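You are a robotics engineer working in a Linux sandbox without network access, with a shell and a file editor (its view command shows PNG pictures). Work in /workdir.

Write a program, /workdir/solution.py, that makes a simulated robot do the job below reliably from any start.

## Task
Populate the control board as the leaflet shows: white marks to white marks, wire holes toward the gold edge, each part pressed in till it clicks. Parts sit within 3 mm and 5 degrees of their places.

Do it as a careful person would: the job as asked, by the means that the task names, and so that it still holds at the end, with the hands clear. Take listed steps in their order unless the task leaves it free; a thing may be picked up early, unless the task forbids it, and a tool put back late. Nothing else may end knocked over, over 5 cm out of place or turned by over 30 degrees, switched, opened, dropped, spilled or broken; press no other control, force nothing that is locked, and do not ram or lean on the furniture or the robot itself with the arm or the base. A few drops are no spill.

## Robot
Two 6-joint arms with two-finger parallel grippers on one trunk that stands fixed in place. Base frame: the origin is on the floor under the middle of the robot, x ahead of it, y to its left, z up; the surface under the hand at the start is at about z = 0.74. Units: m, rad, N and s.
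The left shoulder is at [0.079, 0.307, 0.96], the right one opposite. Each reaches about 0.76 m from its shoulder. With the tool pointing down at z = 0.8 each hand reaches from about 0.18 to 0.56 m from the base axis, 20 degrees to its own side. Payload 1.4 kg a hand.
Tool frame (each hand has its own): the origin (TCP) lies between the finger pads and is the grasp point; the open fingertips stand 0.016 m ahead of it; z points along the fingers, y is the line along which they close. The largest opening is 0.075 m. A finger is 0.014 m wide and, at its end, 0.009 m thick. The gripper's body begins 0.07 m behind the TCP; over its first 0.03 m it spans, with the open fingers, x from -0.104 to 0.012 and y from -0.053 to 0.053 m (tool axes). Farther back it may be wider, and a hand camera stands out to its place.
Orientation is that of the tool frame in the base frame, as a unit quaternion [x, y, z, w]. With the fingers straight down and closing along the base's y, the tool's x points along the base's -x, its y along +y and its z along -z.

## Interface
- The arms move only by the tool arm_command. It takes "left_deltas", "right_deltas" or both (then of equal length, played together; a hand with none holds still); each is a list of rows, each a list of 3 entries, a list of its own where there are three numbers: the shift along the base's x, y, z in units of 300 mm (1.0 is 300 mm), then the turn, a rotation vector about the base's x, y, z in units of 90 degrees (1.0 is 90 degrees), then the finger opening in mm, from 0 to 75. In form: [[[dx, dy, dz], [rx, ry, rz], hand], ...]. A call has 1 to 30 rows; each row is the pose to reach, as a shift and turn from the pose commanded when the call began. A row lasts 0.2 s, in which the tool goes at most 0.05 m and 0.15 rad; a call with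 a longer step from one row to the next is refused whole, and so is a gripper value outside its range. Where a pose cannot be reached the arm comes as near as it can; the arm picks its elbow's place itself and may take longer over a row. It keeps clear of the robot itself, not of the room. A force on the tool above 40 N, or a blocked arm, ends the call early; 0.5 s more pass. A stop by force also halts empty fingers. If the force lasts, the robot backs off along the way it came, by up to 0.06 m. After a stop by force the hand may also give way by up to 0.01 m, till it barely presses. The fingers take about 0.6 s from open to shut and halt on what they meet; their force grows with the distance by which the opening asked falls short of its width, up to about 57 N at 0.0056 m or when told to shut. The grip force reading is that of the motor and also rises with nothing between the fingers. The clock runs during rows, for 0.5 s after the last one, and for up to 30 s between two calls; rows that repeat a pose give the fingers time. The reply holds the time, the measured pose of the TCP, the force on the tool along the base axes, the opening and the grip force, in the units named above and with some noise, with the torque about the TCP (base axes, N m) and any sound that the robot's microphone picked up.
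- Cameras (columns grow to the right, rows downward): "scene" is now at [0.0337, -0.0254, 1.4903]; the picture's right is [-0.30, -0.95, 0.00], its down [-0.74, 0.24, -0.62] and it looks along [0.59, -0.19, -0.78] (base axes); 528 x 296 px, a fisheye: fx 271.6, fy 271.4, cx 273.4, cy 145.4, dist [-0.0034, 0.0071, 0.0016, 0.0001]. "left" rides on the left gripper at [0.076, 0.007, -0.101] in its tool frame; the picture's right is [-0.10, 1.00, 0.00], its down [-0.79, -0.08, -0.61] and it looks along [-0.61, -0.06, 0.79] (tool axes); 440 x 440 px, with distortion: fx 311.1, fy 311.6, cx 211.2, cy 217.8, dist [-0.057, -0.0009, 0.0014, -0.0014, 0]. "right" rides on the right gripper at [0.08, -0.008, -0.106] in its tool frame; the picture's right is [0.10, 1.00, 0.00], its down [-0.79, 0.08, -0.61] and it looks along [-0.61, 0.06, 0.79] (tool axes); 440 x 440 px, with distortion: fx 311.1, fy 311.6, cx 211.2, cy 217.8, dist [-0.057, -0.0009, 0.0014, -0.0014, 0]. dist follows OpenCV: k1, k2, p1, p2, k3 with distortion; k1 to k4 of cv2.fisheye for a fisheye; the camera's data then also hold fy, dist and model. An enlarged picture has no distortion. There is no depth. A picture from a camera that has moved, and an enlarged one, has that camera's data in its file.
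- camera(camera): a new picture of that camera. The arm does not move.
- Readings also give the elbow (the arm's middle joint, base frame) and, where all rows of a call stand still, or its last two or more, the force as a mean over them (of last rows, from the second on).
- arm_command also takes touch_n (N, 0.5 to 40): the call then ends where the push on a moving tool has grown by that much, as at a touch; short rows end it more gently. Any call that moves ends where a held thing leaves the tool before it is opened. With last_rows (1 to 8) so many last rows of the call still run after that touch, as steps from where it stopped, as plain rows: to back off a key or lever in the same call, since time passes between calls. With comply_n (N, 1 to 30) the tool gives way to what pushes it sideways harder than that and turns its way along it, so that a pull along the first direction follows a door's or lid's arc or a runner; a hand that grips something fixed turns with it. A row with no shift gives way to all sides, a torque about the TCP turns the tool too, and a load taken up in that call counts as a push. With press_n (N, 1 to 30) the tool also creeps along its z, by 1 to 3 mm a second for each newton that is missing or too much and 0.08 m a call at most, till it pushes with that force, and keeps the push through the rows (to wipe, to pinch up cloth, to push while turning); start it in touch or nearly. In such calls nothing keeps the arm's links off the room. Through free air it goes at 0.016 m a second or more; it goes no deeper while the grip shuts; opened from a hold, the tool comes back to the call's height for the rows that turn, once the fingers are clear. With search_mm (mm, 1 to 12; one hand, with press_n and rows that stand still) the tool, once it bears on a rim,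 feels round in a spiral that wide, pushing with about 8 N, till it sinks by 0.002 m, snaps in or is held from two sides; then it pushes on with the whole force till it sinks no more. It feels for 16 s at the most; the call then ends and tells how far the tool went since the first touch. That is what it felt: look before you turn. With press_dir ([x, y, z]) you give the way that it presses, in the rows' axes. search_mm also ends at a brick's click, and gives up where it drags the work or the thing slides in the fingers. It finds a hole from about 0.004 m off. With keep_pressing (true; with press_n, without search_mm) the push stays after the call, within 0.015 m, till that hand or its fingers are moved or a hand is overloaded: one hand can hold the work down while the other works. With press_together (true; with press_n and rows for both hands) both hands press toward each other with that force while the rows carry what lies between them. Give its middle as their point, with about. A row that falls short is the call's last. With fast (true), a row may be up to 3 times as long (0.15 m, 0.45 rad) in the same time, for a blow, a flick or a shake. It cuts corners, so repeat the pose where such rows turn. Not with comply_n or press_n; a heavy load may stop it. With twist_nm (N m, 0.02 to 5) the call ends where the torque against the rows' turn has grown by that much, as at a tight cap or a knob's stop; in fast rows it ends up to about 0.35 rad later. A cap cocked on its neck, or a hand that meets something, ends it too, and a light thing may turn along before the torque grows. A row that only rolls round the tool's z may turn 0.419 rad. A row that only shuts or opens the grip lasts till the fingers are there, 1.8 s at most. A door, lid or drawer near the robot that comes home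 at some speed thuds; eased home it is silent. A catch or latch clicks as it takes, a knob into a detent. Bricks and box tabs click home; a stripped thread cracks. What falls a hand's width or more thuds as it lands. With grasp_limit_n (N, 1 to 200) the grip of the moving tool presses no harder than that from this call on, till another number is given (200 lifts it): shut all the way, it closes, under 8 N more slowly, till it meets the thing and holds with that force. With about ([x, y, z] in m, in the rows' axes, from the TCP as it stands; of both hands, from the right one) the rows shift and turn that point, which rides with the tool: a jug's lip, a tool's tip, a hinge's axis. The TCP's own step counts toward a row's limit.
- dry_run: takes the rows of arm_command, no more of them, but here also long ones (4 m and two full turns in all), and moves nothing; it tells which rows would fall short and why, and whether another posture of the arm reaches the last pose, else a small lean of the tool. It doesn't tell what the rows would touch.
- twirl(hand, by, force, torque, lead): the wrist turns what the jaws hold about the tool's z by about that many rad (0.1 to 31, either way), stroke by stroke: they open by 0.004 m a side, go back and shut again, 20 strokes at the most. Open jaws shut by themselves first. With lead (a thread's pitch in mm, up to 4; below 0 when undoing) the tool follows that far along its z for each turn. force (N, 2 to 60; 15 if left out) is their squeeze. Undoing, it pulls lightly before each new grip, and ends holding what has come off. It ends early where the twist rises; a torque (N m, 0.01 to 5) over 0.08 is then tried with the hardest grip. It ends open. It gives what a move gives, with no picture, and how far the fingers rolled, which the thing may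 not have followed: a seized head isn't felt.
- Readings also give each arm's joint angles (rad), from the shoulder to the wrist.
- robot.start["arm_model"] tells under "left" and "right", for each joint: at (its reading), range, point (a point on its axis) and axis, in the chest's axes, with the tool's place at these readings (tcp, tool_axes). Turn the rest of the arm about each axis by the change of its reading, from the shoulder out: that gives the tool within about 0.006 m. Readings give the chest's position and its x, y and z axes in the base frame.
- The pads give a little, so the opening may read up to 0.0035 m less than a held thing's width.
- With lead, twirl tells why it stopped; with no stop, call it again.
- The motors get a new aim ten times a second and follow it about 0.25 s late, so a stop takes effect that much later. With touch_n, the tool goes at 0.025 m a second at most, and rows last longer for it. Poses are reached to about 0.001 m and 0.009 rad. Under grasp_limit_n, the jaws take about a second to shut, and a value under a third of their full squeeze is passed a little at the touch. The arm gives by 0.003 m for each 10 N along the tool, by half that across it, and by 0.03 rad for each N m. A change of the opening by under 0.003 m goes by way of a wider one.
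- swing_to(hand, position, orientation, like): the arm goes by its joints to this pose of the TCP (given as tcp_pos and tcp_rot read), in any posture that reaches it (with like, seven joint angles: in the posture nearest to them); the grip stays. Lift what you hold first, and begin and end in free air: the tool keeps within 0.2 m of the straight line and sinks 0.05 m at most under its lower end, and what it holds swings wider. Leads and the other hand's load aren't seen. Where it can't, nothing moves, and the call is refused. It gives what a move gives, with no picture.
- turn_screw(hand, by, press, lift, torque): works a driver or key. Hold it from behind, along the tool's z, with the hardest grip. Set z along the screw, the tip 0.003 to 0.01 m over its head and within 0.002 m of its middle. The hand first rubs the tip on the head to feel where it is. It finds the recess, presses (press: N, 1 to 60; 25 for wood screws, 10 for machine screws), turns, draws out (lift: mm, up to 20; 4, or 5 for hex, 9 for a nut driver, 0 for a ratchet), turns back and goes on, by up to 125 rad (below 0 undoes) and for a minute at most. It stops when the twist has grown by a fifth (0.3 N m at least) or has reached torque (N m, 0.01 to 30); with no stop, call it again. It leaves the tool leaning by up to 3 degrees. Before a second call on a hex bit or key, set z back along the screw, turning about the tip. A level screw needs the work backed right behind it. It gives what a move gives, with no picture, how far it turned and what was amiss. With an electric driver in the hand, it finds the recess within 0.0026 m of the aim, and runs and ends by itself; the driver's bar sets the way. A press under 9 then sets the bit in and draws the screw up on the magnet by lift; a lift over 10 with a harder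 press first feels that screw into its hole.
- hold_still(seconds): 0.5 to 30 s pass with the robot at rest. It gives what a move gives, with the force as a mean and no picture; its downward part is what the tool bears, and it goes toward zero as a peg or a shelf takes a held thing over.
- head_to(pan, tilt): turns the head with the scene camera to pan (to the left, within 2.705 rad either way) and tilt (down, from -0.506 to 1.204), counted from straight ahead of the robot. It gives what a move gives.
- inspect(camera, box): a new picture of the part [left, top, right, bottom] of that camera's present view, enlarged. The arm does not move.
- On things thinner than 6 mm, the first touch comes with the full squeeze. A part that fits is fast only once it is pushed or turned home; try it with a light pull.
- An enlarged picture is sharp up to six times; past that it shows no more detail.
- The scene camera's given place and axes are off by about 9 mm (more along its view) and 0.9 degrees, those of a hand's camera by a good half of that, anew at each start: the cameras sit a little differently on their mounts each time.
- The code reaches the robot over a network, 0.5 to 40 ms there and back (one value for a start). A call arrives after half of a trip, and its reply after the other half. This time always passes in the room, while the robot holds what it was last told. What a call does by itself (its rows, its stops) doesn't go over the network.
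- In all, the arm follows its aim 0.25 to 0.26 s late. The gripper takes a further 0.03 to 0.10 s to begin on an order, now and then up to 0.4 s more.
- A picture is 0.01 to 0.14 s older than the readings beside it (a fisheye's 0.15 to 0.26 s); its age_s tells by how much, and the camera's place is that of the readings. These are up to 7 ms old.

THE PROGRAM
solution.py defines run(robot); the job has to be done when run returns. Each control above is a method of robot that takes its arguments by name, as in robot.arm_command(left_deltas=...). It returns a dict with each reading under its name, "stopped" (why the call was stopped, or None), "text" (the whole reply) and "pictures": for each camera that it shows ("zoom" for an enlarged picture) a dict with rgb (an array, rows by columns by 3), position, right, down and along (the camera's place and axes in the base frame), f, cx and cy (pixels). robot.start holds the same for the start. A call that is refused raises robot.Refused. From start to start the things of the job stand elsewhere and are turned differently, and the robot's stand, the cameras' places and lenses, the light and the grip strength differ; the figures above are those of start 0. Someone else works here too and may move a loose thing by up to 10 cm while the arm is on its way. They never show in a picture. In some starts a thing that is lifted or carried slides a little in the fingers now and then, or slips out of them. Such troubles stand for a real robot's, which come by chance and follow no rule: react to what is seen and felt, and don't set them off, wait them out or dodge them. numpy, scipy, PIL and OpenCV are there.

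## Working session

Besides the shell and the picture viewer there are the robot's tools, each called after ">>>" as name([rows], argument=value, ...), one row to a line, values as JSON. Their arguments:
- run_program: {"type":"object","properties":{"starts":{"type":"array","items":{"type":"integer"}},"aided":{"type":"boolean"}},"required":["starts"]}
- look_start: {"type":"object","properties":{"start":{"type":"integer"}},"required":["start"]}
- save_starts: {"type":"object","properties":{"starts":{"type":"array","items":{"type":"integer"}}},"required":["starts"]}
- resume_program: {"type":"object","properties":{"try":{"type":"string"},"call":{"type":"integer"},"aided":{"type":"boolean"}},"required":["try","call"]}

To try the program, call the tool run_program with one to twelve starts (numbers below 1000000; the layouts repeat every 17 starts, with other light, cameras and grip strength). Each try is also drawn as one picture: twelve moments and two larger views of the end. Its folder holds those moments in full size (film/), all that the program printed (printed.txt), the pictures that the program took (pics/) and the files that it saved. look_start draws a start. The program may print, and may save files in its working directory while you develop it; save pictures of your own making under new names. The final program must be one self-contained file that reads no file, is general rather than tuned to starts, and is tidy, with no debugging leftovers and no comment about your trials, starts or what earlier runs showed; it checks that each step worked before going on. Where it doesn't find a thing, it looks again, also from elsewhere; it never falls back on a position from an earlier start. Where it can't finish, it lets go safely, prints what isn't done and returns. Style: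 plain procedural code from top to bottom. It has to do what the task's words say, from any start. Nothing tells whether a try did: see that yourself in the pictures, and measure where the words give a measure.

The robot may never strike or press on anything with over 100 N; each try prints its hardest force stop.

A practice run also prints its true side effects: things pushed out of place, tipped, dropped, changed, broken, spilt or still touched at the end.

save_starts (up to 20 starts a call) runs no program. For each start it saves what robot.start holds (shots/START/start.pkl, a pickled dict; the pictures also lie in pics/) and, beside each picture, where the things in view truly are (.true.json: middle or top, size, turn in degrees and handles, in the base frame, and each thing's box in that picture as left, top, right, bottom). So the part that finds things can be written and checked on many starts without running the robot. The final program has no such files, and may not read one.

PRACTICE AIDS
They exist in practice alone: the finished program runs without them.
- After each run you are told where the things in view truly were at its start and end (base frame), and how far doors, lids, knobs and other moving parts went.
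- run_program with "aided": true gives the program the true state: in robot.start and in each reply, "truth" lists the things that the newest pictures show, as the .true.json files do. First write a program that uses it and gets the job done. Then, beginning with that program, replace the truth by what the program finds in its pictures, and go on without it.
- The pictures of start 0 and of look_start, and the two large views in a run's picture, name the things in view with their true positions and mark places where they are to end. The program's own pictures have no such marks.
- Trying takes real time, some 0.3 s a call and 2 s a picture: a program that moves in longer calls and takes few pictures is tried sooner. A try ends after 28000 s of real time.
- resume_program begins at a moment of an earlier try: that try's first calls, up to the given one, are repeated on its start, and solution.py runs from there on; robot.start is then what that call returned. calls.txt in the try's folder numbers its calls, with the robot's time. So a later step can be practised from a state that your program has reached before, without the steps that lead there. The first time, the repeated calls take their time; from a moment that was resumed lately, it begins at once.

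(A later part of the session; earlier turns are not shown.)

```bash
cd /workdir && cat src/30_cal.py src/28_survey.py src/26_find.py src/24_shapes.py; cat dev/plan1.py dev/plan2.py
```

```text
# ---------------------------------------------------------------- cameras and calibration

def call(name, **arguments):
    reply = getattr(S["robot"], name)(**arguments)
    if "left_tcp_pos" in reply:
        S["now"] = reply
    heard = str(reply.get("heard"))
    S["clicks"] += ("snap" in heard or "click" in heard) - ("pop" in heard)
    return reply


def enlarge(camera, middle, half):
    """An enlarged picture round a pixel of the camera's plain view, with the camera's pose as best known."""
    height, width = S["lens"][camera]["rgb"].shape[:2]
    u, v = np.clip(middle, half, [width - half, height - half]).astype(int).tolist()
    picture = call("inspect", camera=camera, box=[u - half, v - half, u + half, v + half])["pictures"]["zoom"]
    T = S["scene"] if camera == "scene" else tool(camera) @ S[camera]["mount"]
    return {"rgb": picture["rgb"], "f": picture["f"], "c": np.array([picture["cx"], picture["cy"]]), "T": T,
            "given": given_pose(picture)}


def zoom(camera, point, radius):
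    """An enlarged picture that shows a ball of this radius round the point."""
    lens = S["lens"][camera]
    d = apply(inv(S["scene"] if camera == "scene" else tool(camera) @ S[camera]["mount"]), point)
    slope = norm(d[:2]) / d[2] + 1e-9
    bent = np.arctan(slope) if camera == "scene" else slope * (1 + lens["dist"][0] * slope ** 2)
    middle = [lens["cx"], lens["cy"]] + lens["f"] * d[:2] / d[2] * bent / slope
    height, width = lens["rgb"].shape[:2]
    return enlarge(camera, middle, int(np.clip(lens["f"] * radius / norm(d), width / 12, height / 2)))


def find_board():
    """Aim the head at the bench and fix the scene camera's pose, and roughly the robot's, from the board."""
    for pan, tilt in ((0, 1.0), (0.15, 1.1), (-0.15, 0.9)):
        call("head_to", pan=pan, tilt=tilt)
        red, green, blue = cv2.split(np.float32(call("camera", camera="scene")["pictures"]["scene"]["rgb"]))
        mask = np.uint8((green > 1.3 * red) & (green > 1.15 * blue))
        count, _, stats, middles = cv2.connectedComponentsWithStats(cv2.morphologyEx(mask, cv2.MORPH_CLOSE, np.ones((7, 7))))
        if count < 2:
            continue
        view = enlarge("scene", middles[1 + stats[1:, cv2.CC_STAT_AREA].argmax()], 52)
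        view["T"] = view["given"]
        middle = on_plane(view, np.array([view["rgb"].shape[1::-1]]) / 2, 0.74 - TABLE)[0]
        view["T"] = pose(-middle) @ view["given"]
        found = register(view, spread(0.03, 0.03), 0.04)
        if found:
            S["scene"] = found[0]["T"]
            eye = S["scene"][:3, 3] - view["given"][:3, 3]
            return pose([eye[0], eye[1], TABLE - 0.74])
    return None


def calibrate(hand):
    """Fit the joints' offsets, the camera's mount and the arm's base to all of this hand's views of the board."""
    arm = S[hand]
    weight = np.diag(1 / np.repeat([0.012, 0.05, 0.012, 0.009, 0.012, 0.015], 3) ** 2)
    for rest in (3, 2, 1, 0):
        arm["offsets"] = arm["fit"][:6]
        arm["mount"] = nudge(arm["given mount"], arm["fit"][6:12])
        arm["base"] = nudge(S["base"] @ pose(CHEST), arm["fit"][12:]) @ pose(-CHEST)
        H, slope = weight.copy(), -weight @ arm["fit"]
        for q, seen, cover in arm["views"] if rest else []:
            T, axes, points = forward(hand, q + arm["offsets"] + sag(q))
            eye = T @ arm["mount"]
            J = np.zeros((6, 18))
            J[:, :6] = np.c_[axes, np.cross(axes, eye[:3, 3] - points)].T
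            J[:3, 6:9] = J[3:, 9:12] = T[:3, :3]
            J[:, 12:] = np.eye(6)
            J[3:, 12:15] = np.cross(np.eye(3), eye[:3, 3] - CHEST).T
            trust = np.linalg.inv(cover + 0.0012 ** 2 * J[:, :6] @ J[:, :6].T + spread(0.001, 0.0003))
            miss = gap(arm["base"] @ eye, seen)
            trust /= 1 + miss @ trust @ miss / 30
            H, slope = H + J.T @ trust @ J, slope + J.T @ trust @ miss
        arm["fit"] = arm["fit"] + bool(rest) * np.linalg.solve(H, slope)


def sight_board(hand, point, radius):
    """Measure the hand camera's pose from the vias round a point of the board, and make the arm's model agree."""
    arm = S[hand]
    view = zoom(hand, point, radius)
    view["screens"] = finger_screens(hand)
    known = len(arm["views"]) > 7
    found = register(view, spread(0.01, 0.003) if known else spread(0.06, 0.02), 0.009 if known else 0.04)
    if found:
        arm["views"].append((joints(hand), found[0]["T"], found[1]))
        calibrate(hand)
        model, doubt = tool(hand) @ arm["mount"], spread(0.002, 0.001)
        best = nudge(model, doubt @ np.linalg.solve(doubt + found[1], gap(model, found[0]["T"])))
        arm["base"] = best @ inv(model) @ arm["base"]
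    return bool(found)


def finger_screens(hand):
    half = S["now"][hand + "_finger_gap"] / 2
    return [(SHAPES[name], tool(hand) @ pose(s * half * Y), 0.0012) for name, s in (("finger +", 1), ("finger -", -1))]


def looking_at(hand, point, distance, R):
    """The tool's pose, turned by R, from which the camera sees the point ahead of the fingers."""
    return pose(point) @ R @ pose(-S[hand]["mount"][:3, 3] - distance * np.array([-0.4, 0, 0.92]))


def learn_arm(hand):
    """Look at the board in postures that differ as much as they can; tells whether enough of these views served."""
    chance, point = np.random.default_rng(1), 0.02 * SIDE[hand] * Y
    poses = np.array([looking_at(hand, point, chance.uniform(0.2, 0.33), pose(R=rot(np.r_[chance.normal(0, 0.35, 2), 0]))
                                 @ turn(Z, chance.uniform(-180, 180)) @ DOWN) for _ in range(600)])
    rays = (poses @ S[hand]["mount"])[:, :3, 3] - point
    poses = poses[(room(hand, poses) > 0.2) & (clearance(poses, 0.075, 2) > 0.06) & (rays[:, 2] > 0.7 * norm(rays))]
    angles, done = joints_for(hand, poses) * [2, 2, 2, 1.5, 1.5, 0.6], []
    for count in (10, 4, 4):
        chosen = [] if done else [norm(angles - angles.mean(0)).argmin()]
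        while len(chosen) < count:
            chosen.append(norm(angles[:, None] - angles[done + chosen]).min(1).argmax())
        while chosen:
            done.append(min(chosen, key=lambda i: norm(joints_for(hand, poses[i]) - joints(hand))))
            chosen.remove(done[-1])
            if travel(hand, poses[done[-1]], 0.04):
                sight_board(hand, point, 0.085)
        if len(S[hand]["views"]) > 7:
            return True
    return False


def set_up(robot):
    start = robot.start
    S.update(robot=robot, now=start, lens=start["pictures"], scene=np.eye(4), clicks=0, loose=[],
             fixed=[{"name": "frame", "T": np.eye(4)}])
    for hand in SIDE:
        mount = inv(read_pose(hand)) @ given_pose(start["pictures"][hand])
        S[hand] = {"base": np.eye(4), "offsets": np.zeros(6), "fit": np.zeros(18), "views": [], "mount": mount,
                   "given mount": mount, "opening": 75, "held": None, "aim": joints(hand)}


# ---------------------------------------------------------------- surveying the bench

FLAT = np.diag([0.002, 0.002, 0.1, 0.003, 0.003, 0.0003]) ** 2


def ways_to_lie(name, faces, floor):
    return [raised(turn(Z, yaw) @ resting(name, face), floor) for face in faces
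            for yaw in np.arange(0, SYMMETRY.get(kind(name), 360) if face in (0, 5) else 360, 7.5)]


def screens(things):
    return [(SHAPES[thing["name"]], thing["T"], 0) for thing in things]


def find_leaflet(view):
    """The pose of the leaflet's stand, from the long edge at its foot where the picture turns brighter."""
    corner, step = np.array([0.42, 0.44]), 0.002
    top = np.log(top_view(view, corner, (0.28, 0.88), step, TABLE).mean(2, dtype=np.float32) + 12)
    lit = cv2.blur(top, (1, 3))
    rise = np.clip(np.roll(lit, 3, 0) - np.roll(lit, -5, 0), 0, 0.2) * (np.roll(top, -8, 0) > 3)
    best = []
    for degrees in range(-24, 25):
        slant = cv2.getRotationMatrix2D((220, 70), degrees, 1)
        line = cv2.blur(cv2.warpAffine(rise, slant, rise.shape[::-1]), (210, 3))[10:-10]
        _, strength, _, (u, v) = cv2.minMaxLoc(line)
        best.append((strength, -degrees, corner - step * (cv2.invertAffineTransform(slant) @ [u, v + 10, 1])[::-1]))
    strength, degrees, middle = max(best, key=lambda line: line[0])
    return pose(np.r_[middle, 0]) @ turn(Z, degrees) if strength > 0.08 else None


def stitched(views):
    """One wide view from enlarged pictures that a camera took without moving."""
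    f = max(view["f"] for view in views)
    corners = np.array([(np.array([[0, 0], view["rgb"].shape[1::-1]]) - view["c"]) * f / view["f"] for view in views])
    centre, size = -corners.min((0, 1)), np.ptp(corners, axis=(0, 1)).astype(int).tolist()
    total = 0
    for view in views:
        ramp = np.minimum(np.minimum(*np.ogrid[1:len(view["rgb"]) + 1, 1:len(view["rgb"]) + 1]), 40)
        weight = np.float32(np.minimum(ramp, ramp[::-1, ::-1]) ** 2)[..., None]
        k = f / view["f"]
        total = total + cv2.warpAffine(np.dstack([view["rgb"] * weight, weight]), np.c_[k * np.eye(2), centre - k * view["c"]], size)
    rgb = cv2.convertScaleAbs(total[..., :3] / (total[..., 3:] + 1e-6))
    return {"rgb": rgb, "f": f, "c": centre, "T": views[0]["T"], "shown": total[..., 3] > 20}


def spots_like(view, name, known):
    """The points of the table where something of this thing's colours lies, apart from the known things."""
    body, step = SHAPES[name], 2
    if "colours" not in view:
        view["colours"] = colours(cv2.blur(view["rgb"], (step, step))[::step, ::step])
        rows, columns = np.indices(view["colours"].shape[:2]).reshape(2, -1)
        view["places"] = on_plane(view, step * np.c_[columns, rows], TABLE + 0.008).reshape(view["colours"].shape)
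    tones, places = view["colours"], view["places"]
    scale = np.median(norm(np.diff(places[len(places) // 2], axis=0)))
    free = (places[..., 0] > -0.145) & (places[..., 0] < 0.36) & (abs(places[..., 1] - 0.01) < 0.6)
    free = np.uint8(free & view["shown"][::step, ::step])
    for thing in known:
        for hull in SHAPES[thing["name"]]["hulls"] * (thing["name"] != name + " rack"):
            hull = apply(thing["T"], hull)
            if apply(inv(view["T"]), hull)[:, 2].min() > 0.02:
                cv2.fillConvexPoly(free, cv2.convexHull(np.int32(project(view, hull) / step + 0.5)), 0)
    free = cv2.erode(free, np.ones((5, 5)))
    if main_paint(body) in ("white", "grey"):
        edgy = cv2.morphologyEx(tones[..., 0], cv2.MORPH_GRADIENT, np.ones((3, 3))) > 0.1
        free = cv2.morphologyEx(np.uint8(edgy) * free, cv2.MORPH_CLOSE, np.ones((2 * int(0.007 / scale) + 1,) * 2))
    paints = ("blue", "lime", "black") if name == "display" else (main_paint(body),)
    widths = np.array([0.008, 0.04] if kind(name) == "rack" else [0.35 * body["radius"]] * 2) / scale
    mass = cv2.GaussianBlur(np.max([painted(tones, paint) for paint in paints], 0) * free, (0, 0), widths[1], sigmaY=widths[0])
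    peaks = (mass == cv2.dilate(mass, np.ones((15, 15)))) & (mass > 0.18)
    return places[peaks][np.argsort(-mass[peaks])][:14]


def middle_of(thing):
    return apply(thing["T"], SHAPES[thing["name"]]["middle"])


def floor_under(point):
    """The height at which a part stands at this point: in the capacitors' rack it is a little over the table."""
    for thing in S["fixed"]:
        if thing["name"] == "capacitor rack" and (abs(apply(inv(thing["T"]), point)[:2]) < [0.025, 0.075]).all():
            return TABLE + 0.004
    return TABLE


def survey(view, names):
    """Find things of these names on the table, as many of each as are listed, and as far as the view shows them."""
    found, names, view["screens"] = [], list(names), screens(S["fixed"])
    for usual, enough in ((True, 0.8), (False, 0.6)):
        fits = []
        for name in set(names):
            for point in spots_like(view, name, S["fixed"] + S["loose"] + found):
                if kind(name) == "rack":
                    fits.append((*locate(view, name, point, 0.03, [np.eye(4)], FLAT), name))
                    continue
                floor, faces = floor_under(point) if name == "capacitor" else TABLE, RESTS[kind(name)]
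                for tried, handicap in ((faces[:1], 0), (faces[1:], 0.12))[:2 - usual]:
                    score, T = locate(view, name, point, 0.018, ways_to_lie(name, tried, floor), FLAT)
                    fits.append((score - handicap, T, name))
        for score, T, name in sorted(fits, key=lambda fit: -fit[0]):
            thing = {"name": name, "T": T, "score": score}
            if score > enough and name in names and all(norm(middle_of(thing) - middle_of(other)) > 0.014 for other in found):
                found.append(thing)
                names.remove(name)
    return found


# ---------------------------------------------------------------- finding a part in a picture

# Each paint's limits of lightness, of red against green and of blue against both: logarithms, with the table at 0.
PAINTS = {"black": ((-3, -0.62), (-0.5, 0.1), (-0.2, 0.15)), "white": ((-0.45, 1), (0.02, 0.09), (-0.02, 0.14)),
          "grey": ((-0.8, 0.3), (0, 0.05), (0.02, 0.09)), "metal": ((-0.6, 1), (-0.08, 0.1), (-0.1, 0.15)),
          "orange": ((-1.3, 0.3), (0.38, 0.72), (-1.4, -0.45)), "red": ((-1.4, 0.2), (0.55, 1.4), (-0.7, -0.15)),
          "yellow": ((-1.1, 0.4), (0.05, 0.28), (-1.6, -0.55)), "purple": ((-1.3, 0.3), (0.2, 0.65), (0.25, 0.7)),
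          "green": ((-1.3, 0.3), (-0.8, -0.3), (-0.2, 0.05)), "blue": ((-1.7, 0), (-0.5, -0.1), (0.4, 1.3)),
          "lime": ((-0.6, 0.3), (-0.12, 0), (-0.6, -0.3))}
GRAIN = 0.0006


def colours(rgb):
    """Lightness and two hues of each pixel, measured against the table's."""
    tones = np.log(cv2.GaussianBlur(np.float32(rgb), (0, 0), 0.7) + 12) @ np.float32([[1, 3, -1.5], [1, -3, -1.5], [1, 0, 3]]) / 3
    plain = tones[::3, ::3].reshape(-1, 3)
    middle, width = np.array([5, -0.04, -0.16]), np.array([1, 0.12, 0.2])
    for shrink in (1, 0.6, 0.3):
        near = (abs(plain - middle) < shrink * width).all(1)
        middle = np.median(plain[near], 0) if near.sum() > 30 else middle
    return tones - np.float32(middle)


def painted(tones, paint):
    """How well (0 to 1) each pixel agrees with the paint."""
    low, high = np.float32(PAINTS[paint]).T
    beyond = tones - np.minimum(np.maximum(tones, low), high)
    return np.exp(beyond * beyond @ np.float32(-0.5 / np.array([0.12, 0.03, 0.04]) ** 2))


def cut_out(view, point, radius):
    """The view round a point at a fixed scale, with a stack of maps: edges in eight directions, then the paints."""
    depth = apply(inv(view["T"]), point)[2]
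    k, size = depth / view["f"] / GRAIN, 2 * int(radius / GRAIN)
    shift = size / 2 - k * project(view, point)
    sharp = cv2.GaussianBlur(view["rgb"], (0, 0), max(0.1, 0.4 / k - 0.3))
    rgb = cv2.warpAffine(sharp, np.c_[k * np.eye(2), shift], (size, size), borderMode=cv2.BORDER_REPLICATE)
    patch = {"rgb": rgb, "f": k * view["f"], "c": k * view["c"] + shift, "T": view["T"]}
    dx, dy = (cv2.Sobel(softened(patch, 1), -1, *order, scale=0.25) for order in ((1, 0), (0, 1)))
    power = [(dx * np.cos(a) + dy * np.sin(a)) ** 2 @ np.ones(3, np.float32) for a in np.float32(np.arange(8) * np.pi / 8)]
    maps = [cv2.dilate(np.maximum(power[i] - power[i - 4], 0) / (power[i] + 30), np.ones((3, 3))) for i in range(8)]
    tones = colours(rgb)
    patch["maps"] = np.array([cv2.GaussianBlur(edge, (0, 0), 0.8) for edge in maps] + [painted(tones, paint) for paint in PAINTS])
    return patch


def main_paint(body):
    if "main" not in body:
        paints, counts = np.unique(body["paints"][body["paints"] != "any"], return_counts=True)
        body["main"] = paints[counts.argmax()]
    return body["main"]


def likeness(patch, body, T, shifts):
    """How well (up to 1) the patch shows the body at T, for each of some shifts in pixels."""
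    points, normals, _ = outline(patch, body, T, 160)
    ray = apply(inv(T), patch["T"][:3, 3]) - body["middle"]
    seen = np.flatnonzero((body["faces"][:, 1] @ ray > 0.2 * norm(ray)) & (body["paints"] != "any"))
    seen = seen[::1 + len(seen) // 200]
    seen = seen[in_sight(patch, body, T, apply(T, body["faces"][seen, 0]))]
    if len(points) < 12 or len(seen) < 6:
        return np.zeros(len(shifts))
    layers = np.round(np.arctan2(normals[:, 1], normals[:, 0]) * 8 / np.pi) % 8
    terms = [(project(patch, points), layers, np.full(len(points), 0.5 / len(points)))]
    paints, which, counts = np.unique(body["paints"][seen], return_inverse=True, return_counts=True)
    layers = np.array([8 + list(PAINTS).index(paint) for paint in paints])
    weights = 0.5 * counts ** 0.4 / (counts ** 0.4).sum() / counts
    terms.append((project(patch, apply(T, body["faces"][seen, 0])), layers[which], weights[which]))
    if main_paint(body) not in ("white", "grey"):
        rim = cv2.convexHull(np.float32(project(patch, apply(T, body["corners"]))))[:, 0]
        turns = np.linspace(0, 1, 32, endpoint=False)
        lengths = np.cumsum(norm(rim - np.roll(rim, 1, 0)))
        rim = np.stack([np.interp(turns, lengths / lengths[-1], column, period=1) for column in rim.T], 1)
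        outward = (np.roll(rim, -1, 0) - np.roll(rim, 1, 0))[:, ::-1] * [1, -1]
        terms.append((rim + 5 * outward / norm(outward)[:, None], np.full(32, 8 + list(PAINTS).index(main_paint(body))),
                      np.full(32, -0.3 / 32)))
    (pixels, layers, weights), size = map(np.concatenate, zip(*terms)), len(patch["rgb"])
    index = np.int32(np.round(pixels) @ [1, size] + layers * size * size)
    return np.float32(weights) @ patch["maps"].take(index[:, None] + np.int32(shifts @ [1, size]), mode="clip")


def resting(name, face):
    """The pose of a part that rests with one of six faces on z = 0, its middle over the origin."""
    R = turn(*[(X, 0), (Y, 90), (Y, -90), (X, 90), (X, -90), (X, 180)][face])
    corners = apply(R, SHAPES[name]["corners"])
    return pose(-np.r_[apply(R, SHAPES[name]["middle"])[:2], corners[:, 2].min()]) @ R


def locate(view, name, point, reach, poses, doubt):
    """Look for a part within reach of the line of sight to a point; poses gives its ways to lie, the height included.

    Gives the likeness (up to 1) and the pose of the best fit.
    """
    body = SHAPES[name]
    patch = cut_out(view, point, reach + body["radius"] + 0.008)
    steps = np.arange(-int(reach / GRAIN / 2), int(reach / GRAIN / 2) + 1) * 2
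    shifts, middle, guesses = np.stack(np.meshgrid(steps, steps), -1).reshape(-1, 2), project(patch, point), []
    for T in poses:
        own = apply(T, body["middle"])
        scores = likeness(patch, body, pose(on_plane(patch, middle[None], own[2])[0] - own) @ T, shifts)
        guesses.append((scores.max(), pose(on_plane(patch, middle + shifts[[scores.argmax()]], own[2])[0] - own) @ T))
    guesses.sort(key=lambda guess: -guess[0])
    if guesses[0][0] < 0.5:
        return guesses[0]
    tried, fits, patch["screens"] = [], [], view.get("screens", [])
    for score, T in guesses:
        if len(tried) < 3 and score > guesses[0][0] - 0.08 and all(norm(gap(T, other)[:3]) > 0.3 for other in tried):
            tried.append(T)
            T = fit_shape(patch, body, T, doubt, (2, 1))[0]
            T, _, edges = fit_shape(view, body, T, doubt, (2, 1) if view["f"] > 1.5 * patch["f"] else (1,))
            fits.append((0.7 * likeness(patch, body, T, np.zeros((1, 2), int))[0] + 0.3 * edges, T))
    return max(fits, key=lambda fit: fit[0])


# ---------------------------------------------------------------- the parts, the board and the fingers (mm)
# A part's origin is the middle of its underside as it sits on the board, with its length along y.

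def chip(half, legs):
    return shape(block(both(7.06), both(half), (5.3, 10), "black", 0.4),
                 drum(0, half - 5.5, [(3.2, 10), (3.2, 10.1)], "white"),
                 *(block((7.45 * s, 8.05 * s), both(legs), (0, 8.3), "any") for s in (1, -1)))


def relay(paint):
    return shape(block(both(10.5), both(14), (5.5, 29.5), paint, 1),
                 *(block((5.6 * s, 6.4 * s), (y - 1.4, y + 1.4), (0, 5.5), "any") for s in (1, -1) for y in (-9, -3, 3, 9)))


def plug(paint, poles):
    half, rows = 2.54 * poles, 5.08 * (np.arange(poles) - (poles - 1) / 2)
    return shape(block(both(7.5), both(half + 1), (7, 22), paint, 1), block(both(5), both(half), (0, 8), paint, 0.6),
                 *(drum(2, y, [(1.8, 22), (1.8, 22.15)], "metal") for y in rows),
                 *(block((-7.65, -7.5), (y - 1.8, y + 1.8), (11, 17), "black") for y in rows))


def fuse(paint):
    return shape(block(both(3), both(9.5), (7, 20), paint, 1),
                 *(block(both(0.5), (2.4 * s, 7.4 * s), (0, 7), "metal") for s in (1, -1)))


def socket(paint, width, length, slot, reach, height):
    """Two end walls and bars between them, with bevelled slots that span slot in x and twice reach in y."""
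    bars = [((slot[1], width), (1.2, 0)), ((-width, -slot[1]), (0, 1.2))] + [(both(slot[0]), (1.2, 1.2))] * (slot[0] > 0)
    return shape(block(both(width), (reach, length), (0, height), paint, 0, (0, 0, 1.2, 0), 1.6),
                 block(both(width), (-length, -reach), (0, height), paint, 0, (0, 0, 0, 1.2), 1.6),
                 *(block(x, both(reach), (0, height), paint, 0, bevel + (0, 0), 1.6) for x, bevel in bars))


def finger(s):
    """The finger on the side s of the tool's y, as it looks when the gripper is shut."""
    tip = [(x, y * s, z) for z, thick, back in ((15.5, 2.4, -6), (-10, 6.5, -30)) for x in (5.7, back) for y in (0, thick)]
    root = [(x, y * s, z) for z, inner, thick, back in ((-10, 0, 6.5, -30), (-52, 2.5, 22, -70), (-62, 3, 23, -95))
            for x in (5.7, back) for y in (inner, thick)]
    return shape((np.array(tip), "black", 0), (np.array(root), "black", 0))


def bolted(x, y):
    return block((x - 11.5, x + 11.5), (y - 11.5, y + 11.5), (-16, -13), "any"), drum(x, y, [(5, -13), (5, -9)], "any")


SHAPES = {
    "long chip": chip(26, 25), "short chip": chip(18.4, 17.25),
    "capacitor": shape(drum(0, 0, [(7.5, 0), (9, 1.5), (9, 34.4)], "blue"),
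                       drum(0, 0, [(9.1, 34.4), (9.1, 43), (8.3, 45), (6.3, 46)], "white"),
                       drum(0, 0, [(6, 46), (6, 46.1)], "blue"), drum(0, 0, [(4.5, 46.1), (4.5, 46.2)], "metal")),
    "black relay": relay("black"), "orange relay": relay("orange"),
    "red fuse": fuse("red"), "yellow fuse": fuse("yellow"), "purple fuse": fuse("purple"),
    "grey plug": plug("grey", 4), "green plug": plug("green", 6),
    "spacer": shape(drum(0, 0, [(6, 0), (6, 8.7)], "white"), drum(0, 0, [(6, 8.7), (6, 21.8)], "white"),
                    drum(0, 0, [(2.5, 21.8), (2.5, 26.8), (1.4, 28.7)], "white")),
    "display": shape(block(both(16), both(50), (0, 1.4), "blue"), block(both(14), both(31), (1.4, 10.6), "black", 0.5),
                     block(both(9), both(27), (10.6, 10.7), "lime"),
                     *(drum(0, y, [(3, 1.4), (3, 1.5)], "any") for y in both(42))),
    "U1": socket("grey", 11.5, 28.4, (6.67, 8.57), 25.3, 6), "U2": socket("grey", 11.5, 20.8, (6.67, 8.57), 17.7, 6),
    "K": socket("white", 11.1, 14.6, (5.05, 7), 11, 7), "F": socket("black", 5, 11.5, (0, 1), 7.95, 8),
    "J4": socket("grey", 7.95, 13.1, (0, 5.4), 10.57, 8), "J6": socket("green", 7.95, 18.2, (0, 5.4), 15.65, 8),
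    "C": shape(block(both(4), both(23.5), (0, 2), "black"),
               block(both(7), (23.5, 27), (0, 16), "black", 0, (0, 0, 1.7, 0), 2.7),
               block(both(7), (-27, -23.5), (0, 16), "white", 0, (0, 0, 0, 1.7), 2.7),
               *(block((9.4 * s, 12 * s), y, (0, 15), "any", 0, (1.7 * (s > 0), 1.7 * (s < 0), 0, 0), 2.3)
                 for s in (1, -1) for y in ((12, 19), (-19, -12)))),
    "pin": shape(drum(0, 0, [(2.5, 0), (2.5, 5.8), (1.4, 7.9)], "any")),
    "finger +": finger(1), "finger -": finger(-1),
    "frame": shape(block(both(86), both(126), (-16, 0), "any"), *bolted(0, 145), *bolted(0, -145),
                   *(block((85.5 * s, 93.5 * s), both(133.5), (-16, 3), "any") for s in (1, -1)),
                   *(block(both(93.5), (125.5 * s, 133.5 * s), (-16, 3), "any") for s in (1, -1)), grain=5),
    "capacitor rack": shape(block(both(16), both(70), (-16, 0), "black"), *bolted(27, 0), *bolted(-27, 0), grain=3),
    "fuse rack": shape(block(both(13), both(70), (-16, -12), "black"), *bolted(24, 0), *bolted(-24, 0),
                       *(block(both(5), (y - 11.5, y + 11.5), (-12, -4), "black") for y in (-50, 0, 50)), grain=3),
    "leaflet": shape(*(block((x - 3, 160), both(213), (-16, 1.75 * x + 8), "any") for x in range(0, 150, 10)), grain=99),
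    "trunk": shape(block((-200, 164), both(428), (500, 858), "any"), grain=999),
}
exec(open('/workdir/dev/col2.py').read().split("if __name__")[0])
import time
def reachable(h,T): return True
def world(s):
    S['base']=SV[s]['B']
    for h in SIDE: S[h]=dict(base=S['base'],offsets=np.zeros(6),opening=30,held=None)
    V=[viewof(w,w['T']) for w in SV[s]['views']]; W=stitched(V[1:9])
    S['fixed']=[dict(name='frame',T=np.eye(4)),dict(name='leaflet',T=find_leaflet(W)),dict(name='capacitor rack',T=at(40,-280,0)),dict(name='fuse rack',T=at(-65,-280,0))]
    f='/workdir/tmp/loose%d.pkl'%s
    if not os.path.exists(f): S['loose']=[]; pickle.dump(survey(W,[j[0] for j in JOB]),open(f,'wb'))
    S['loose']=pickle.load(open(f,'rb'))
def tilt(T): return np.degrees(np.arctan2(T[2,0],-T[2,2]))
if __name__=='__main__':
  for s in map(int,sys.argv[1:]):
    world(s); out=[]; t0=time.time()
    for name,sock,seat in JOB:
        goal=SOCKETS[sock][1]@seat; best=None
        for th in [t for t in S['loose'] if t['name']==name]:
            r=grasp_choices(th,goal)
            if r and (best is None or r[0][0]<best[0][0]): best=(r[0][0],),th,r[0][1:]
        if best is None: th=[t for t in S['loose'] if t['name']==name][0]; out.append(sock+':NONE')
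        else:
            c,th,(h,T,w)=best; map_heights(th); G=inv(th['T'])@T
            d=seating_costs(h,name,goal,G[None],np.array([w]))[0]
            
            if c[0]>2 or name=='capacitor': out.append('%s:%s%.0f/w%.0f/%.1f%s'%(sock.replace(' ',''),h[0],tilt(T),w*1e3,c[0],'' if d<=c[0] else '*'))
        S['loose']=[t for t in S['loose'] if t is not th]; S['fixed'].append(dict(name=name,T=goal))
    print(s,'%.0fs'%(time.time()-t0),' '.join(out),flush=True)
exec(open("/workdir/dev/plan1.py").read().split("\nif __name__")[0])
KINDS=os.environ.get("K","capacitor fuse").split()
for s in map(int,sys.argv[1:]):
    world(s); print('layout',s,'base',S['base'][:3,3])
    for name,sock,seat in JOB:
        goal=SOCKETS[sock][1]@seat
        ths=[t for t in S['loose'] if t['name']==name]
        if kind(name) in KINDS:
          grasps,widths,flaws=grasps_of(name)
          for th in ths:
            map_heights(th)
            poses=alike(name,th['T'],True)
            for h in SIDE:
                p=(pose_costs(h,poses,grasps,widths)+flaws).min(0); q=seating_costs(h,name,goal,grasps,widths)
                ang=np.round(blade_angle(grasps)).astype(int)
                def rng(c):
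                    a=ang[np.isfinite(c)]; 
                    if not len(a): return '-'
                    a=np.unique(a); cuts=np.flatnonzero(np.diff(a)>6)
                    return ' '.join('%d..%d'%(x[0],x[-1]) for x in np.split(a,cuts+1))
                print(sock,np.round(middle_of(th)[:2]*1e3),h[0],'pick',rng(p),'| seat',rng(q),'| both %.1f'%(p+q).min())
        th=ths[0]
        S['loose']=[t for t in S['loose'] if t is not th]; S['fixed'].append(dict(name=name,T=goal))
```

```bash
cd /workdir && cat src/10_kin.py src/20_board.py src/22_solids.py; cat dev/d.sh dev/pic.py dev/lg.py dev/ed.py
```

```text
# ---------------------------------------------------------------- the arms' geometry

LOW = np.array([-2.583, -1.536, 0.035, -1.536, 0.035, -2.059])
HIGH = np.array([3.019, 2.059, 3.054, 1.536, 3.107, 2.059])
DOWN = turn(Y, 180)
CHEST = 0.96 * Z


def forward(hand, q):
    """The tool's pose in the robot's base frame, and each joint's axis and a point on it."""
    s = SIDE[hand]
    links = [([0.06, 0.3 * s, 0.96], -s * Z, 0), ([0.02, 0, 0], Y, 0), ([0, 0, 0.264], Y, np.pi / 2),
             ([0.245, 0, 0.06], Y, np.pi / 2), ([0, 0, -0.074], s * X, np.pi / 2), ([0, 0, 0], s * Z, 0)]
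    T, axes, points = np.eye(4), [], []
    for (offset, axis, zero), angle in zip(links, q):
        T = T @ pose(offset, rot(axis * (angle - zero)))
        axes.append(T[:3, :3] @ axis)
        points.append(T[:3, 3])
    return T @ DOWN @ pose([0.044, 0, 0.1663]), np.array(axes), np.array(points)


def backward(hand, T):
    """Joint angles for tool poses (..., 4, 4) in the base frame; NaN where they are out of reach."""
    s = SIDE[hand]
    x, z = T[..., :3, 0], T[..., :3, 2]
    w = T[..., :3, 3] - 0.1663 * z - 0.044 * x - [0.06, 0.3 * s, 0.96]
    a = np.arctan2(w[..., 1], w[..., 0])
    out = np.stack([np.cos(a), np.sin(a), 0 * a], -1)
    side = np.stack([-np.sin(a), np.cos(a), 0 * a], -1)
    b = np.arctan2(-(z * out).sum(-1), -z[..., 2])
    c = np.arcsin(np.clip((z * side).sum(-1), -1, 1))
    ahead = out * np.cos(b)[..., None] - Z * np.sin(b)[..., None]
    d = np.arctan2((T[..., :3, 1] * ahead).sum(-1) * -1, -(x * ahead).sum(-1))
    r = np.hypot(w[..., 0], w[..., 1]) - 0.02 + 0.074 * np.sin(b)
    h = w[..., 2] + 0.074 * np.cos(b)
    upper, fore = 0.264, np.hypot(0.245, 0.06)
    k = (r * r + h * h - upper ** 2 - fore ** 2) / (2 * upper * fore)
    bend = np.arccos(np.where(np.abs(k) < 1, k, np.nan))
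    shoulder = np.arctan2(r, h) - np.arctan2(fore * np.sin(bend), upper + fore * np.cos(bend))
    elbow = bend + np.arctan2(0.06, 0.245)
    return np.stack([-s * a, shoulder, elbow, np.pi + b - shoulder - elbow, np.pi / 2 + s * c, s * d], -1)


def sag(q):
    """How far the wrist's joints give under the gripper's weight."""
    return np.sin(q[..., 1:4].sum(-1, keepdims=True)) * [0, 0, 0, 0.017, 0, 0] + np.cos(q) * [0, 0, 0, 0, 0.008, 0]


def tool_at(hand, q):
    """Where the tool truly is when the motors read q."""
    arm = S[hand]
    return arm["base"] @ forward(hand, q + arm["offsets"] + sag(q))[0]


def joints_for(hand, T):
    """What the motors read when the tool truly is at T."""
    arm = S[hand]
    q = backward(hand, inv(arm["base"]) @ T) - arm["offsets"]
    return q - sag(q - sag(q))


def as_read(hand, T):
    """The pose that the robot reads when the tool truly is at T."""
    return forward(hand, joints_for(hand, T))[0]


def room(hand, T):
    """How far (rad) the joints stay from their ends and the arm from its full stretch; below 0 out of reach."""
    q = joints_for(hand, T)
    ends = np.minimum(q - LOW, HIGH - q).min(-1)
    return np.nan_to_num(np.minimum(ends, np.minimum(q[..., 2] - 0.4, 2.85 - q[..., 2]) / 2), nan=-1)


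def joints(hand):
    return np.delete(S["now"][hand + "_joint angles"], 2)


def tool(hand):
    return tool_at(hand, joints(hand))


def read_pose(hand):
    now = S["now"]
    return pose(now[hand + "_tcp_pos"], Rotation.from_quat(now[hand + "_tcp_rot"]).as_matrix())


# ---------------------------------------------------------------- pictures, and the board as a landmark

# The vias of the board's print (x, y in 0.01 mm).
VIAS = np.array([pair.split(",") + [0] for pair in """
    -7768,10765 -7418,-10113 -7418,-9695 -6028,-4310 -5968,-3039 -5935,1274 -5768,-6045 -5694,-4068 -4808,-9690
    -4655,8392 -4654,1550 -4622,9641 -4562,-2937 -4531,-5935 -4396,1433 -4201,-842 -4096,5133 -3950,5840 -3917,10003
    -3843,5374 -3694,1724 -3550,-5538 -3507,11184 -3482,4342 -3452,10090 -3446,-4371 -3364,9203 -3320,5605
    -3300,6673 -3243,414 -3229,8021 -3160,2882 -3032,11067 -2957,-1977 -2811,9733 -2798,-3548 -2787,9953 -2727,-2181
    -2712,-336 -2701,4981 -2699,10251 -2686,146 -2669,-1680 -2596,-769 -2593,3265 -2539,-6591 -2413,2721 -2376,-2533
    -2362,-3471 -2340,-147 -2317,-3787 -2311,-1833 -2275,-9514 -2268,5416 -2220,-4103 -2217,-2922 -2152,1854
    -2017,9473 -1986,-7086 -1984,-6570 -1924,-6460 -1903,-3622 -1891,673 -1869,3004 -1783,6910 -1680,-4722
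    -1644,-2699 -1618,2380 -1495,-6701 -1479,894 -1445,1337 -1440,-4947 -1312,2628 -1269,3032 -1244,204 -1184,-5110
    -1059,11274 -988,10922 -870,-6423 -435,2606 -151,1605 190,1939 223,-6590 1104,3526 1282,-9787 1334,-9553
    1348,-4892 1415,69 1418,1462 1469,-9764 1476,11372 1494,-9518 1558,695 1664,11081 1831,8825 2143,6114 2154,-6376
    2156,-616 2174,-5818 2220,4870 2359,744 2636,4347 2809,-1357 2966,-2510 2969,5822 2987,946 3037,-6989 3058,-4939
    3229,-2458 3380,9650 3557,9876 3569,-517 3610,-1462 3758,-5136 3789,5341 3821,4331 3827,-6317 3885,3099
    3891,9492 4035,6886 4148,-899 4334,-1647 4412,-1402 4471,1081 4613,11179 4627,8272 4690,8416 4754,7204 5127,7398
    5360,-1284 5455,3699 5534,2733 5708,2649 5938,8307 6848,-2098 7115,7547
    """.split()], float) * 1e-5
VIA_TREE = cKDTree(VIAS)


def given_pose(picture):
    return pose(picture["position"], np.array([picture["right"], picture["down"], picture["along"]]).T)


def project(view, points):
    d = apply(inv(view["T"]), points)
    return d[..., :2] / d[..., 2:] * view["f"] + view["c"]


def on_plane(view, pixels, height):
    rays = np.c_[(pixels - view["c"]) / view["f"], np.ones(len(pixels))] @ view["T"][:3, :3].T
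    eye = view["T"][:3, 3]
    return eye + rays * (height - eye[2]) / rays[:, 2:]


def pixel_slopes(view, points, pivot):
    """How the pixels of points move (n, 2, 6) when the points are nudged about the pivot."""
    d = apply(inv(view["T"]), points)
    A = np.zeros((len(d), 2, 3))
    A[:, 0, 0] = A[:, 1, 1] = 1 / d[:, 2]
    A[:, :, 2] = -d[:, :2] / d[:, 2:] ** 2
    A = view["f"] * A @ view["T"][:3, :3].T
    return np.concatenate([np.cross((points - pivot)[:, None], A), A], 2)


def top_view(view, corner, size, step, height):
    """The picture as seen from straight above; the row grows toward -x and the column toward -y."""
    K = np.array([[view["f"], 0, view["c"][0]], [0, view["f"], view["c"][1]], [0, 0, 1]])
    grid = np.c_[-step * Y, -step * X, np.r_[corner, height] - view["T"][:3, 3]]
    shape = round(size[1] / step), round(size[0] / step)
    return cv2.warpPerspective(view["rgb"], K @ view["T"][:3, :3].T @ grid, shape,
                               flags=cv2.INTER_CUBIC | cv2.WARP_INVERSE_MAP)


def bright_dots(view):
    """The pixels of small bright dots on green ground, the clearest first."""
    step, corner = 0.00025, np.array([0.1, 0.14])
    top = top_view(view, corner, 2 * corner, step, 0).astype(np.float32)
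    red, green, blue = cv2.split(top)
    soft = cv2.GaussianBlur(red, (0, 0), 2.4)
    xx, yy, xy = (cv2.Sobel(soft, -1, *order) for order in ((2, 0), (0, 2), (1, 1)))
    peak = -(xx + yy) / 2 - np.hypot((xx - yy) / 2, xy)
    ground = cv2.blur(np.float32((green > 1.06 * red + 3) & (green > 1.06 * blue)), (21, 21)) > 0.55
    i, j = np.nonzero(((peak == cv2.dilate(peak, np.ones((5, 5)))) & (peak > 2.3) & ground)[1:-1, 1:-1])
    best = np.argsort(-peak[i + 1, j + 1])[:220]
    i, j = i[best] + 1, j[best] + 1
    fine = [(a - b) / (2 * (a + b - 2 * peak[i, j]) - 1e-9)
            for a, b in ((peak[i - 1, j], peak[i + 1, j]), (peak[i, j - 1], peak[i, j + 1]))]
    return project(view, np.c_[corner - step * np.c_[i + fine[0], j + fine[1]], 0 * i])


def fit_vias(view, pixels, pairs, prior, doubt, tolerances):
    """Move the view's camera till its dots lie on vias; gives the view, its covariance and the matches' count."""
    view, weight = dict(view), np.linalg.inv(doubt)
    for tolerance in tolerances:
        if pairs is None:
            distance, index = VIA_TREE.query(on_plane(view, pixels, 0), distance_upper_bound=tolerance)
            pairs = VIAS[index[distance < 1]], pixels[distance < 1]
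        (points, seen), pairs = pairs, None
        for _ in range(3):
            miss = project(view, points) - seen
            J = -pixel_slopes(view, points, view["T"][:3, 3]).reshape(-1, 6)
            w = np.repeat(1 / (0.3 ** 2 + 0.3 * (miss ** 2).sum(1)), 2)
            H = J.T @ (J * w[:, None]) + weight
            view["T"] = nudge(view["T"], -np.linalg.solve(H, J.T @ (w * miss.ravel()) + weight @ gap(prior, view["T"])))
    return view, np.linalg.inv(H), int((norm(miss) < 0.7).sum())


def register(view, doubt, reach):
    """Find the camera's pose from the vias in its picture, which may lie up to reach from where they are expected.

    Gives the corrected view and its covariance, or None.
    """
    pixels = bright_dots(view)
    dots, guesses = on_plane(view, pixels, 0), []
    for dot in dots[:30]:
        near = norm(dots - dot) < 0.03
        anchors = VIAS[norm(VIAS - dot) < reach]
        if near.sum() < 5 or not len(anchors):
            continue
        for degrees in (-6, -3, 0, 3, 6) if reach > 0.01 else (0,):
            for scale in (0.93, 1, 1.07) if reach > 0.01 else (1,):
                pattern = scale * apply(turn(Z, degrees), dots[near] - dot)
                distance, index = VIA_TREE.query(anchors[:, None] + pattern, distance_upper_bound=0.0015)
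                score = np.exp(-(distance / 0.001) ** 2).sum(1)
                k = score.argmax()
                guesses.append((score[k], (VIAS[index[k][distance[k] < 1]], pixels[near][distance[k] < 1])))
    fits = [fit_vias(view, pixels, pairs, view["T"], doubt, (0, 0.0015, 0.001, 0.0006))
            for _, pairs in sorted(guesses, key=lambda guess: -guess[0])[:8]]
    if not fits:
        return None
    best = max(fits, key=lambda fit: fit[2])[0]
    best, cover, count = fit_vias(best, bright_dots(best), None, view["T"], doubt, (0.0007, 0.0005))
    return (best, cover) if count >= (20 if reach > 0.01 else 10) else None


def spread(radians, metres):
    return np.diag(np.repeat([radians, metres], 3) ** 2)



# ---------------------------------------------------------------- shapes made of convex solids (sizes in mm)

def block(x, y, z, paint, soft=0, bevel=(0, 0, 0, 0), depth=0):
    """A box between the limits x, y, z with edges rounded by soft; its top is drawn in by bevel (-x, +x, -y, +y)."""
    x, y, z = (np.add(sorted(limits), [soft, -soft]) for limits in (x, y, z))
    points = [(a, b, c) for a in x for b in y for c in (z[0], z[1] - depth)]
    points += [(a, b, z[1]) for a in x + [bevel[0], -bevel[1]] for b in y + [bevel[2], -bevel[3]]]
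    return np.array(points), paint, soft


def drum(x, y, rings, paint, soft=0):
    """An upright solid of revolution from (radius, height) pairs."""
    angles = np.arange(24) * np.pi / 12
    return np.array([(x + r * np.cos(a), y + r * np.sin(a), z) for r, z in rings for a in angles]), paint, soft


def both(half):
    return -half, half


def shape(*solids, grain=1.3):
    """Sample the solids' edges (point, direction, the two faces' normals) and faces (point, normal)."""
    planes, edges, softs, faces, paints = [], [], [], [], []
    chance = np.random.default_rng(0)
    for points, paint, soft in solids:
        hull = ConvexHull(points)
        sides, side = np.unique(np.round(hull.equations, 5) + 0.0, axis=0, return_inverse=True)
        planes.append((sides - [0, 0, 0, 0.7 * soft]) * [1, 1, 1, 0.001])
        for i, corners in enumerate(points[hull.simplices]):
            for k, j in enumerate(hull.neighbors[i]):
                a, b = np.delete(corners, k, 0)
                count = round(norm(b - a) / grain + 0.3 * (len(sides) > 20)) if side[i] < side[j] else 0
                edges += [(a + (b - a) * (n + 0.5) / count, (b - a) / norm(b - a), *sides[side[[i, j]], :3])
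                          for n in range(count)]
                softs += [soft] * count
            area = norm(np.cross(corners[1] - corners[0], corners[2] - corners[0])) / 2
            normal = sides[side[i], :3]
            for weights in chance.dirichlet([1, 1, 1], int(area / (1.5 * grain) ** 2 + chance.random())):
                faces.append((weights @ corners + soft * normal, normal))
                paints.append(paint)
    faces = np.reshape(faces, (-1, 2, 3)) * [[0.001], [1]]
    bare = np.all([((faces[:, 0] + 5e-5 * faces[:, 1]) @ p[:, :3].T + p[:, 3]).max(1) > 0 for p in planes], 0)
    hulls = [(points + soft * np.sign(points - points.mean(0))) / 1000 for points, _, soft in solids]
    corners = np.vstack(hulls)
    return {"planes": [p for p, hull in zip(planes, hulls) if np.ptp(hull, axis=0).min() > 0.0009], "hulls": hulls,
            "edges": np.reshape(edges, (-1, 4, 3)) * [[0.001], [1], [1], [1]], "soft": np.array(softs) / 1000,
            "faces": faces[bare], "paints": np.array(paints)[bare], "corners": corners,
            "middle": (corners.min(0) + corners.max(0)) / 2, "radius": norm(np.ptp(corners, axis=0)) / 2}


def hides(body, T, eye, points, margin):
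    """Which points the body at T, swollen by margin, hides from the eye."""
    eye, points, hidden = apply(inv(T), eye), apply(inv(T), points), np.zeros(len(points), bool)
    for planes in body["planes"]:
        near = planes[:, :3] @ eye + planes[:, 3] - margin
        far = planes[:, :3] @ points.T + planes[:, 3:] - margin
        front = near > 0
        if front.any() and (far[front].max(0) < 0).any():
            t = near[:, None] / (near[:, None] - far + 1e-12)
            enter = np.where(far[front] < 0, t[front], 2).max(0)
            hidden |= enter < np.where(far[~front] > 0, t[~front], 1).min(0, initial=1)
    return hidden


def in_sight(view, body, T, points):
    eye, pixels = view["T"][:3, 3], project(view, points)
    clear = ((pixels > 4) & (pixels < np.array(view["rgb"].shape[1::-1]) - 5)).all(1) & ((points - eye) @ view["T"][:3, 2] > 0)
    for other, place, margin in [(body, T, -0.00015)] + view.get("screens", []):
        if clear.any():
            clear[clear] = ~hides(other, place, eye, points[clear], margin)
    return clear


def outline(view, body, T, most=400):
    """The visible points on the creases and the silhouette of the body at T, with the edges' normals in the picture."""
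    point, along, a, b = body["edges"].transpose(1, 0, 2)
    ray = apply(inv(T), view["T"][:3, 3]) - point
    lean_a, lean_b = (a * ray).sum(1, keepdims=True), (b * ray).sum(1, keepdims=True)
    rim = lean_a * lean_b < 0
    crease = (np.minimum(lean_a, lean_b) > 0.1 * norm(ray)[:, None]) & ((a * b).sum(1, keepdims=True) < 0.92)
    keep = np.flatnonzero(rim | crease)
    keep = keep[::1 + len(keep) // most]
    bulge = np.where(rim, a * abs(lean_b) + b * abs(lean_a), a + b)[keep]
    points = apply(T, point[keep] + bulge / norm(bulge)[:, None] * body["soft"][keep, None])
    clear = in_sight(view, body, T, points)
    points = points[clear]
    way = project(view, points + 1e-4 * along[keep][clear] @ T[:3, :3].T) - project(view, points)
    return points, way[:, ::-1] * [1, -1] / (norm(way)[:, None] + 1e-12), keep[clear]


# ---------------------------------------------------------------- fitting shapes to pictures

def softened(view, step):
    """The picture's tones, blurred for samples that lie step pixels apart."""
    tones = view.setdefault("tones", {})
    if step not in tones:
        tones[step] = cv2.GaussianBlur(16 * np.sqrt(np.float32(view["rgb"]) + 6), (0, 0), 0.7 * step)
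    return tones[step]


def edges_near(view, pixels, normals, step):
    """The offsets (pixels) and the strengths (0 to 1) of the edges that cross each normal."""
    offsets = np.arange(-9, 10) * step
    places = (pixels[:, None, None] + offsets[:, None, None] * normals[:, None, None]
              + step * np.array([-3, -1.5, 0, 1.5, 3])[:, None] * (normals[:, ::-1] * [1, -1])[:, None, None])
    places = np.float32(places).reshape(len(pixels), -1, 2)
    profile = cv2.remap(softened(view, step), places, None, cv2.INTER_LINEAR, borderMode=cv2.BORDER_REPLICATE)
    profile = profile.reshape(len(pixels), len(offsets), -1, 3).mean(2)
    slope = norm(profile[:, 2:] - profile[:, :-2])
    before, here, after = slope[:, :-2], slope[:, 1:-1], slope[:, 2:]
    peak = (here > before) & (here >= after)
    fine = np.where(peak, (before - after) / (2 * (before + after - 2 * here) - 1e-9), 0)
    return offsets[2:-2] + step * fine, peak * here ** 2 / (here ** 2 + 5.0 ** 2)


def fit_shape(view, body, T, doubt, steps=(4, 2, 1, 1), prior=None):
    """Move the body from T till its edges lie on those of the picture; doubt is the covariance about the prior.

    Gives its pose, the covariance, and the share of its visible edges that the picture bears out.
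    """
    prior, weight = T if prior is None else prior, np.linalg.inv(doubt)
    for step in steps:
        points, normals, _ = outline(view, body, T)
        if len(points) < 12:
            return T, doubt, 0
        offsets, strengths = edges_near(view, project(view, points), normals, step)
        J = (normals[:, :, None] * pixel_slopes(view, points, T[:3, 3])).sum(1)
        d, start, share = np.zeros(6), gap(prior, T), min(1, 40 / len(points))
        for width in step * np.array([3, 2.5, 2, 1.5, 1.2, 1, 0.8, 0.8]):
            miss = offsets - (J @ d)[:, None]
            like = strengths * np.exp(-0.5 * (miss / width) ** 2)
            trust = share * like * like.max(1, keepdims=True) / (like.sum(1, keepdims=True) + 0.05) / (0.8 * step) ** 2
            H = J.T @ (J * trust.sum(1, keepdims=True)) + weight
            d = d + np.linalg.solve(H, J.T @ (trust * miss).sum(1) - weight @ (start + d))
        T = nudge(T, d)
    return T, np.linalg.inv(H), (strengths * np.exp(-0.5 * (miss / (1.5 * step)) ** 2)).max(1).mean()
#!/bin/bash
# d.sh RUN_START from-call to-call
awk -v a=${2:-0} -v b=${3:-99999} '$1>=a && $1<=b' /workdir/runs/$1/dbg.txt | grep -v "board ok=True" | sed 's/sound=(None, None)//; s/   truth [a-z -]*off_est/   T est/; s/  */ /g; s/\[ /[/g; s/\.00//g' | cut -c1-${4:-150}
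import sys,glob,pickle,os
sys.path.insert(0,'/workdir/dev')
from mont import mont
def files(run):
    d='/workdir/runs/'+run; L=pickle.load(open(d+'/log.pkl','rb'))['log']
    fs=[f for f in sorted(glob.glob(d+'/pics/*.png'),key=lambda f:int(os.path.basename(f).split('_')[0])) if not os.path.basename(f).startswith('000_')]
    ns=[e['n'] for e in L for c in e['pics']]
    return dict(zip(ns,fs)),L
if __name__=='__main__':
    out=[]
    for a in sys.argv[3:]:
        if '_start' in a: run=a; F,_=files(run); continue
        out.append(glob.glob('/workdir/runs/%s/d%04d_*.jpg'%(run,int(a[1:])))[0] if a[0]=='d' else F[int(a)])
    mont(out,'/workdir/tmp/a.png',int(sys.argv[1]),int(sys.argv[2]))
exec(open('/workdir/dev/vis.py').read())
def rawload(run): return pickle.load(open(glob.glob('/workdir/runs/'+run)[0]+'/log.pkl','rb'))
def trace(run,a,b):
    L=rawload(run)['log']; prev={}
    for e in L:
        if 'left_tcp_pos' in e:
            for h in SIDE:
                k=h+'_deltas'
                if k in e['args'] and e['name']=='arm_command' and a<=e['n']<=b:
                    r=e['args'][k]; d=np.array(r[-1][0])*300; got=(np.array(e[h+'_tcp_pos'])-prev[h])*1e3
                    extra=[l for l in e['text'].split('\n') if not any(l.startswith(x) for x in('time','left','right','chest','head'))]
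                    print(e['n'],h[0],'t=%.1f'%e['time'],'rows',len(r),'asked',np.round(d,1),'got',np.round(got,1),'F',e[h+'_ft_force'],'gap %.1f'%(e[h+'_finger_gap']*1e3),{x:y for x,y in e['args'].items() if x!=k} or '',' | '.join(x[:150] for x in extra))
                prev[h]=np.array(e[h+'_tcp_pos'])
if __name__=='__main__': trace(sys.argv[1],int(sys.argv[2]),int(sys.argv[3]))
def sub(p,*pairs):
    p='/workdir/'+p; s=open(p).read()
    for a,b in pairs:
        assert s.count(a)==1,(p,a,s.count(a))
        s=s.replace(a,b)
    open(p,'w').write(s)
def between(p,a,b,new):
    p='/workdir/'+p; s=open(p).read(); i=s.index(a); j=s.index(b,i) if b else len(s)
    open(p,'w').write(s[:i]+new+s[j:])
```

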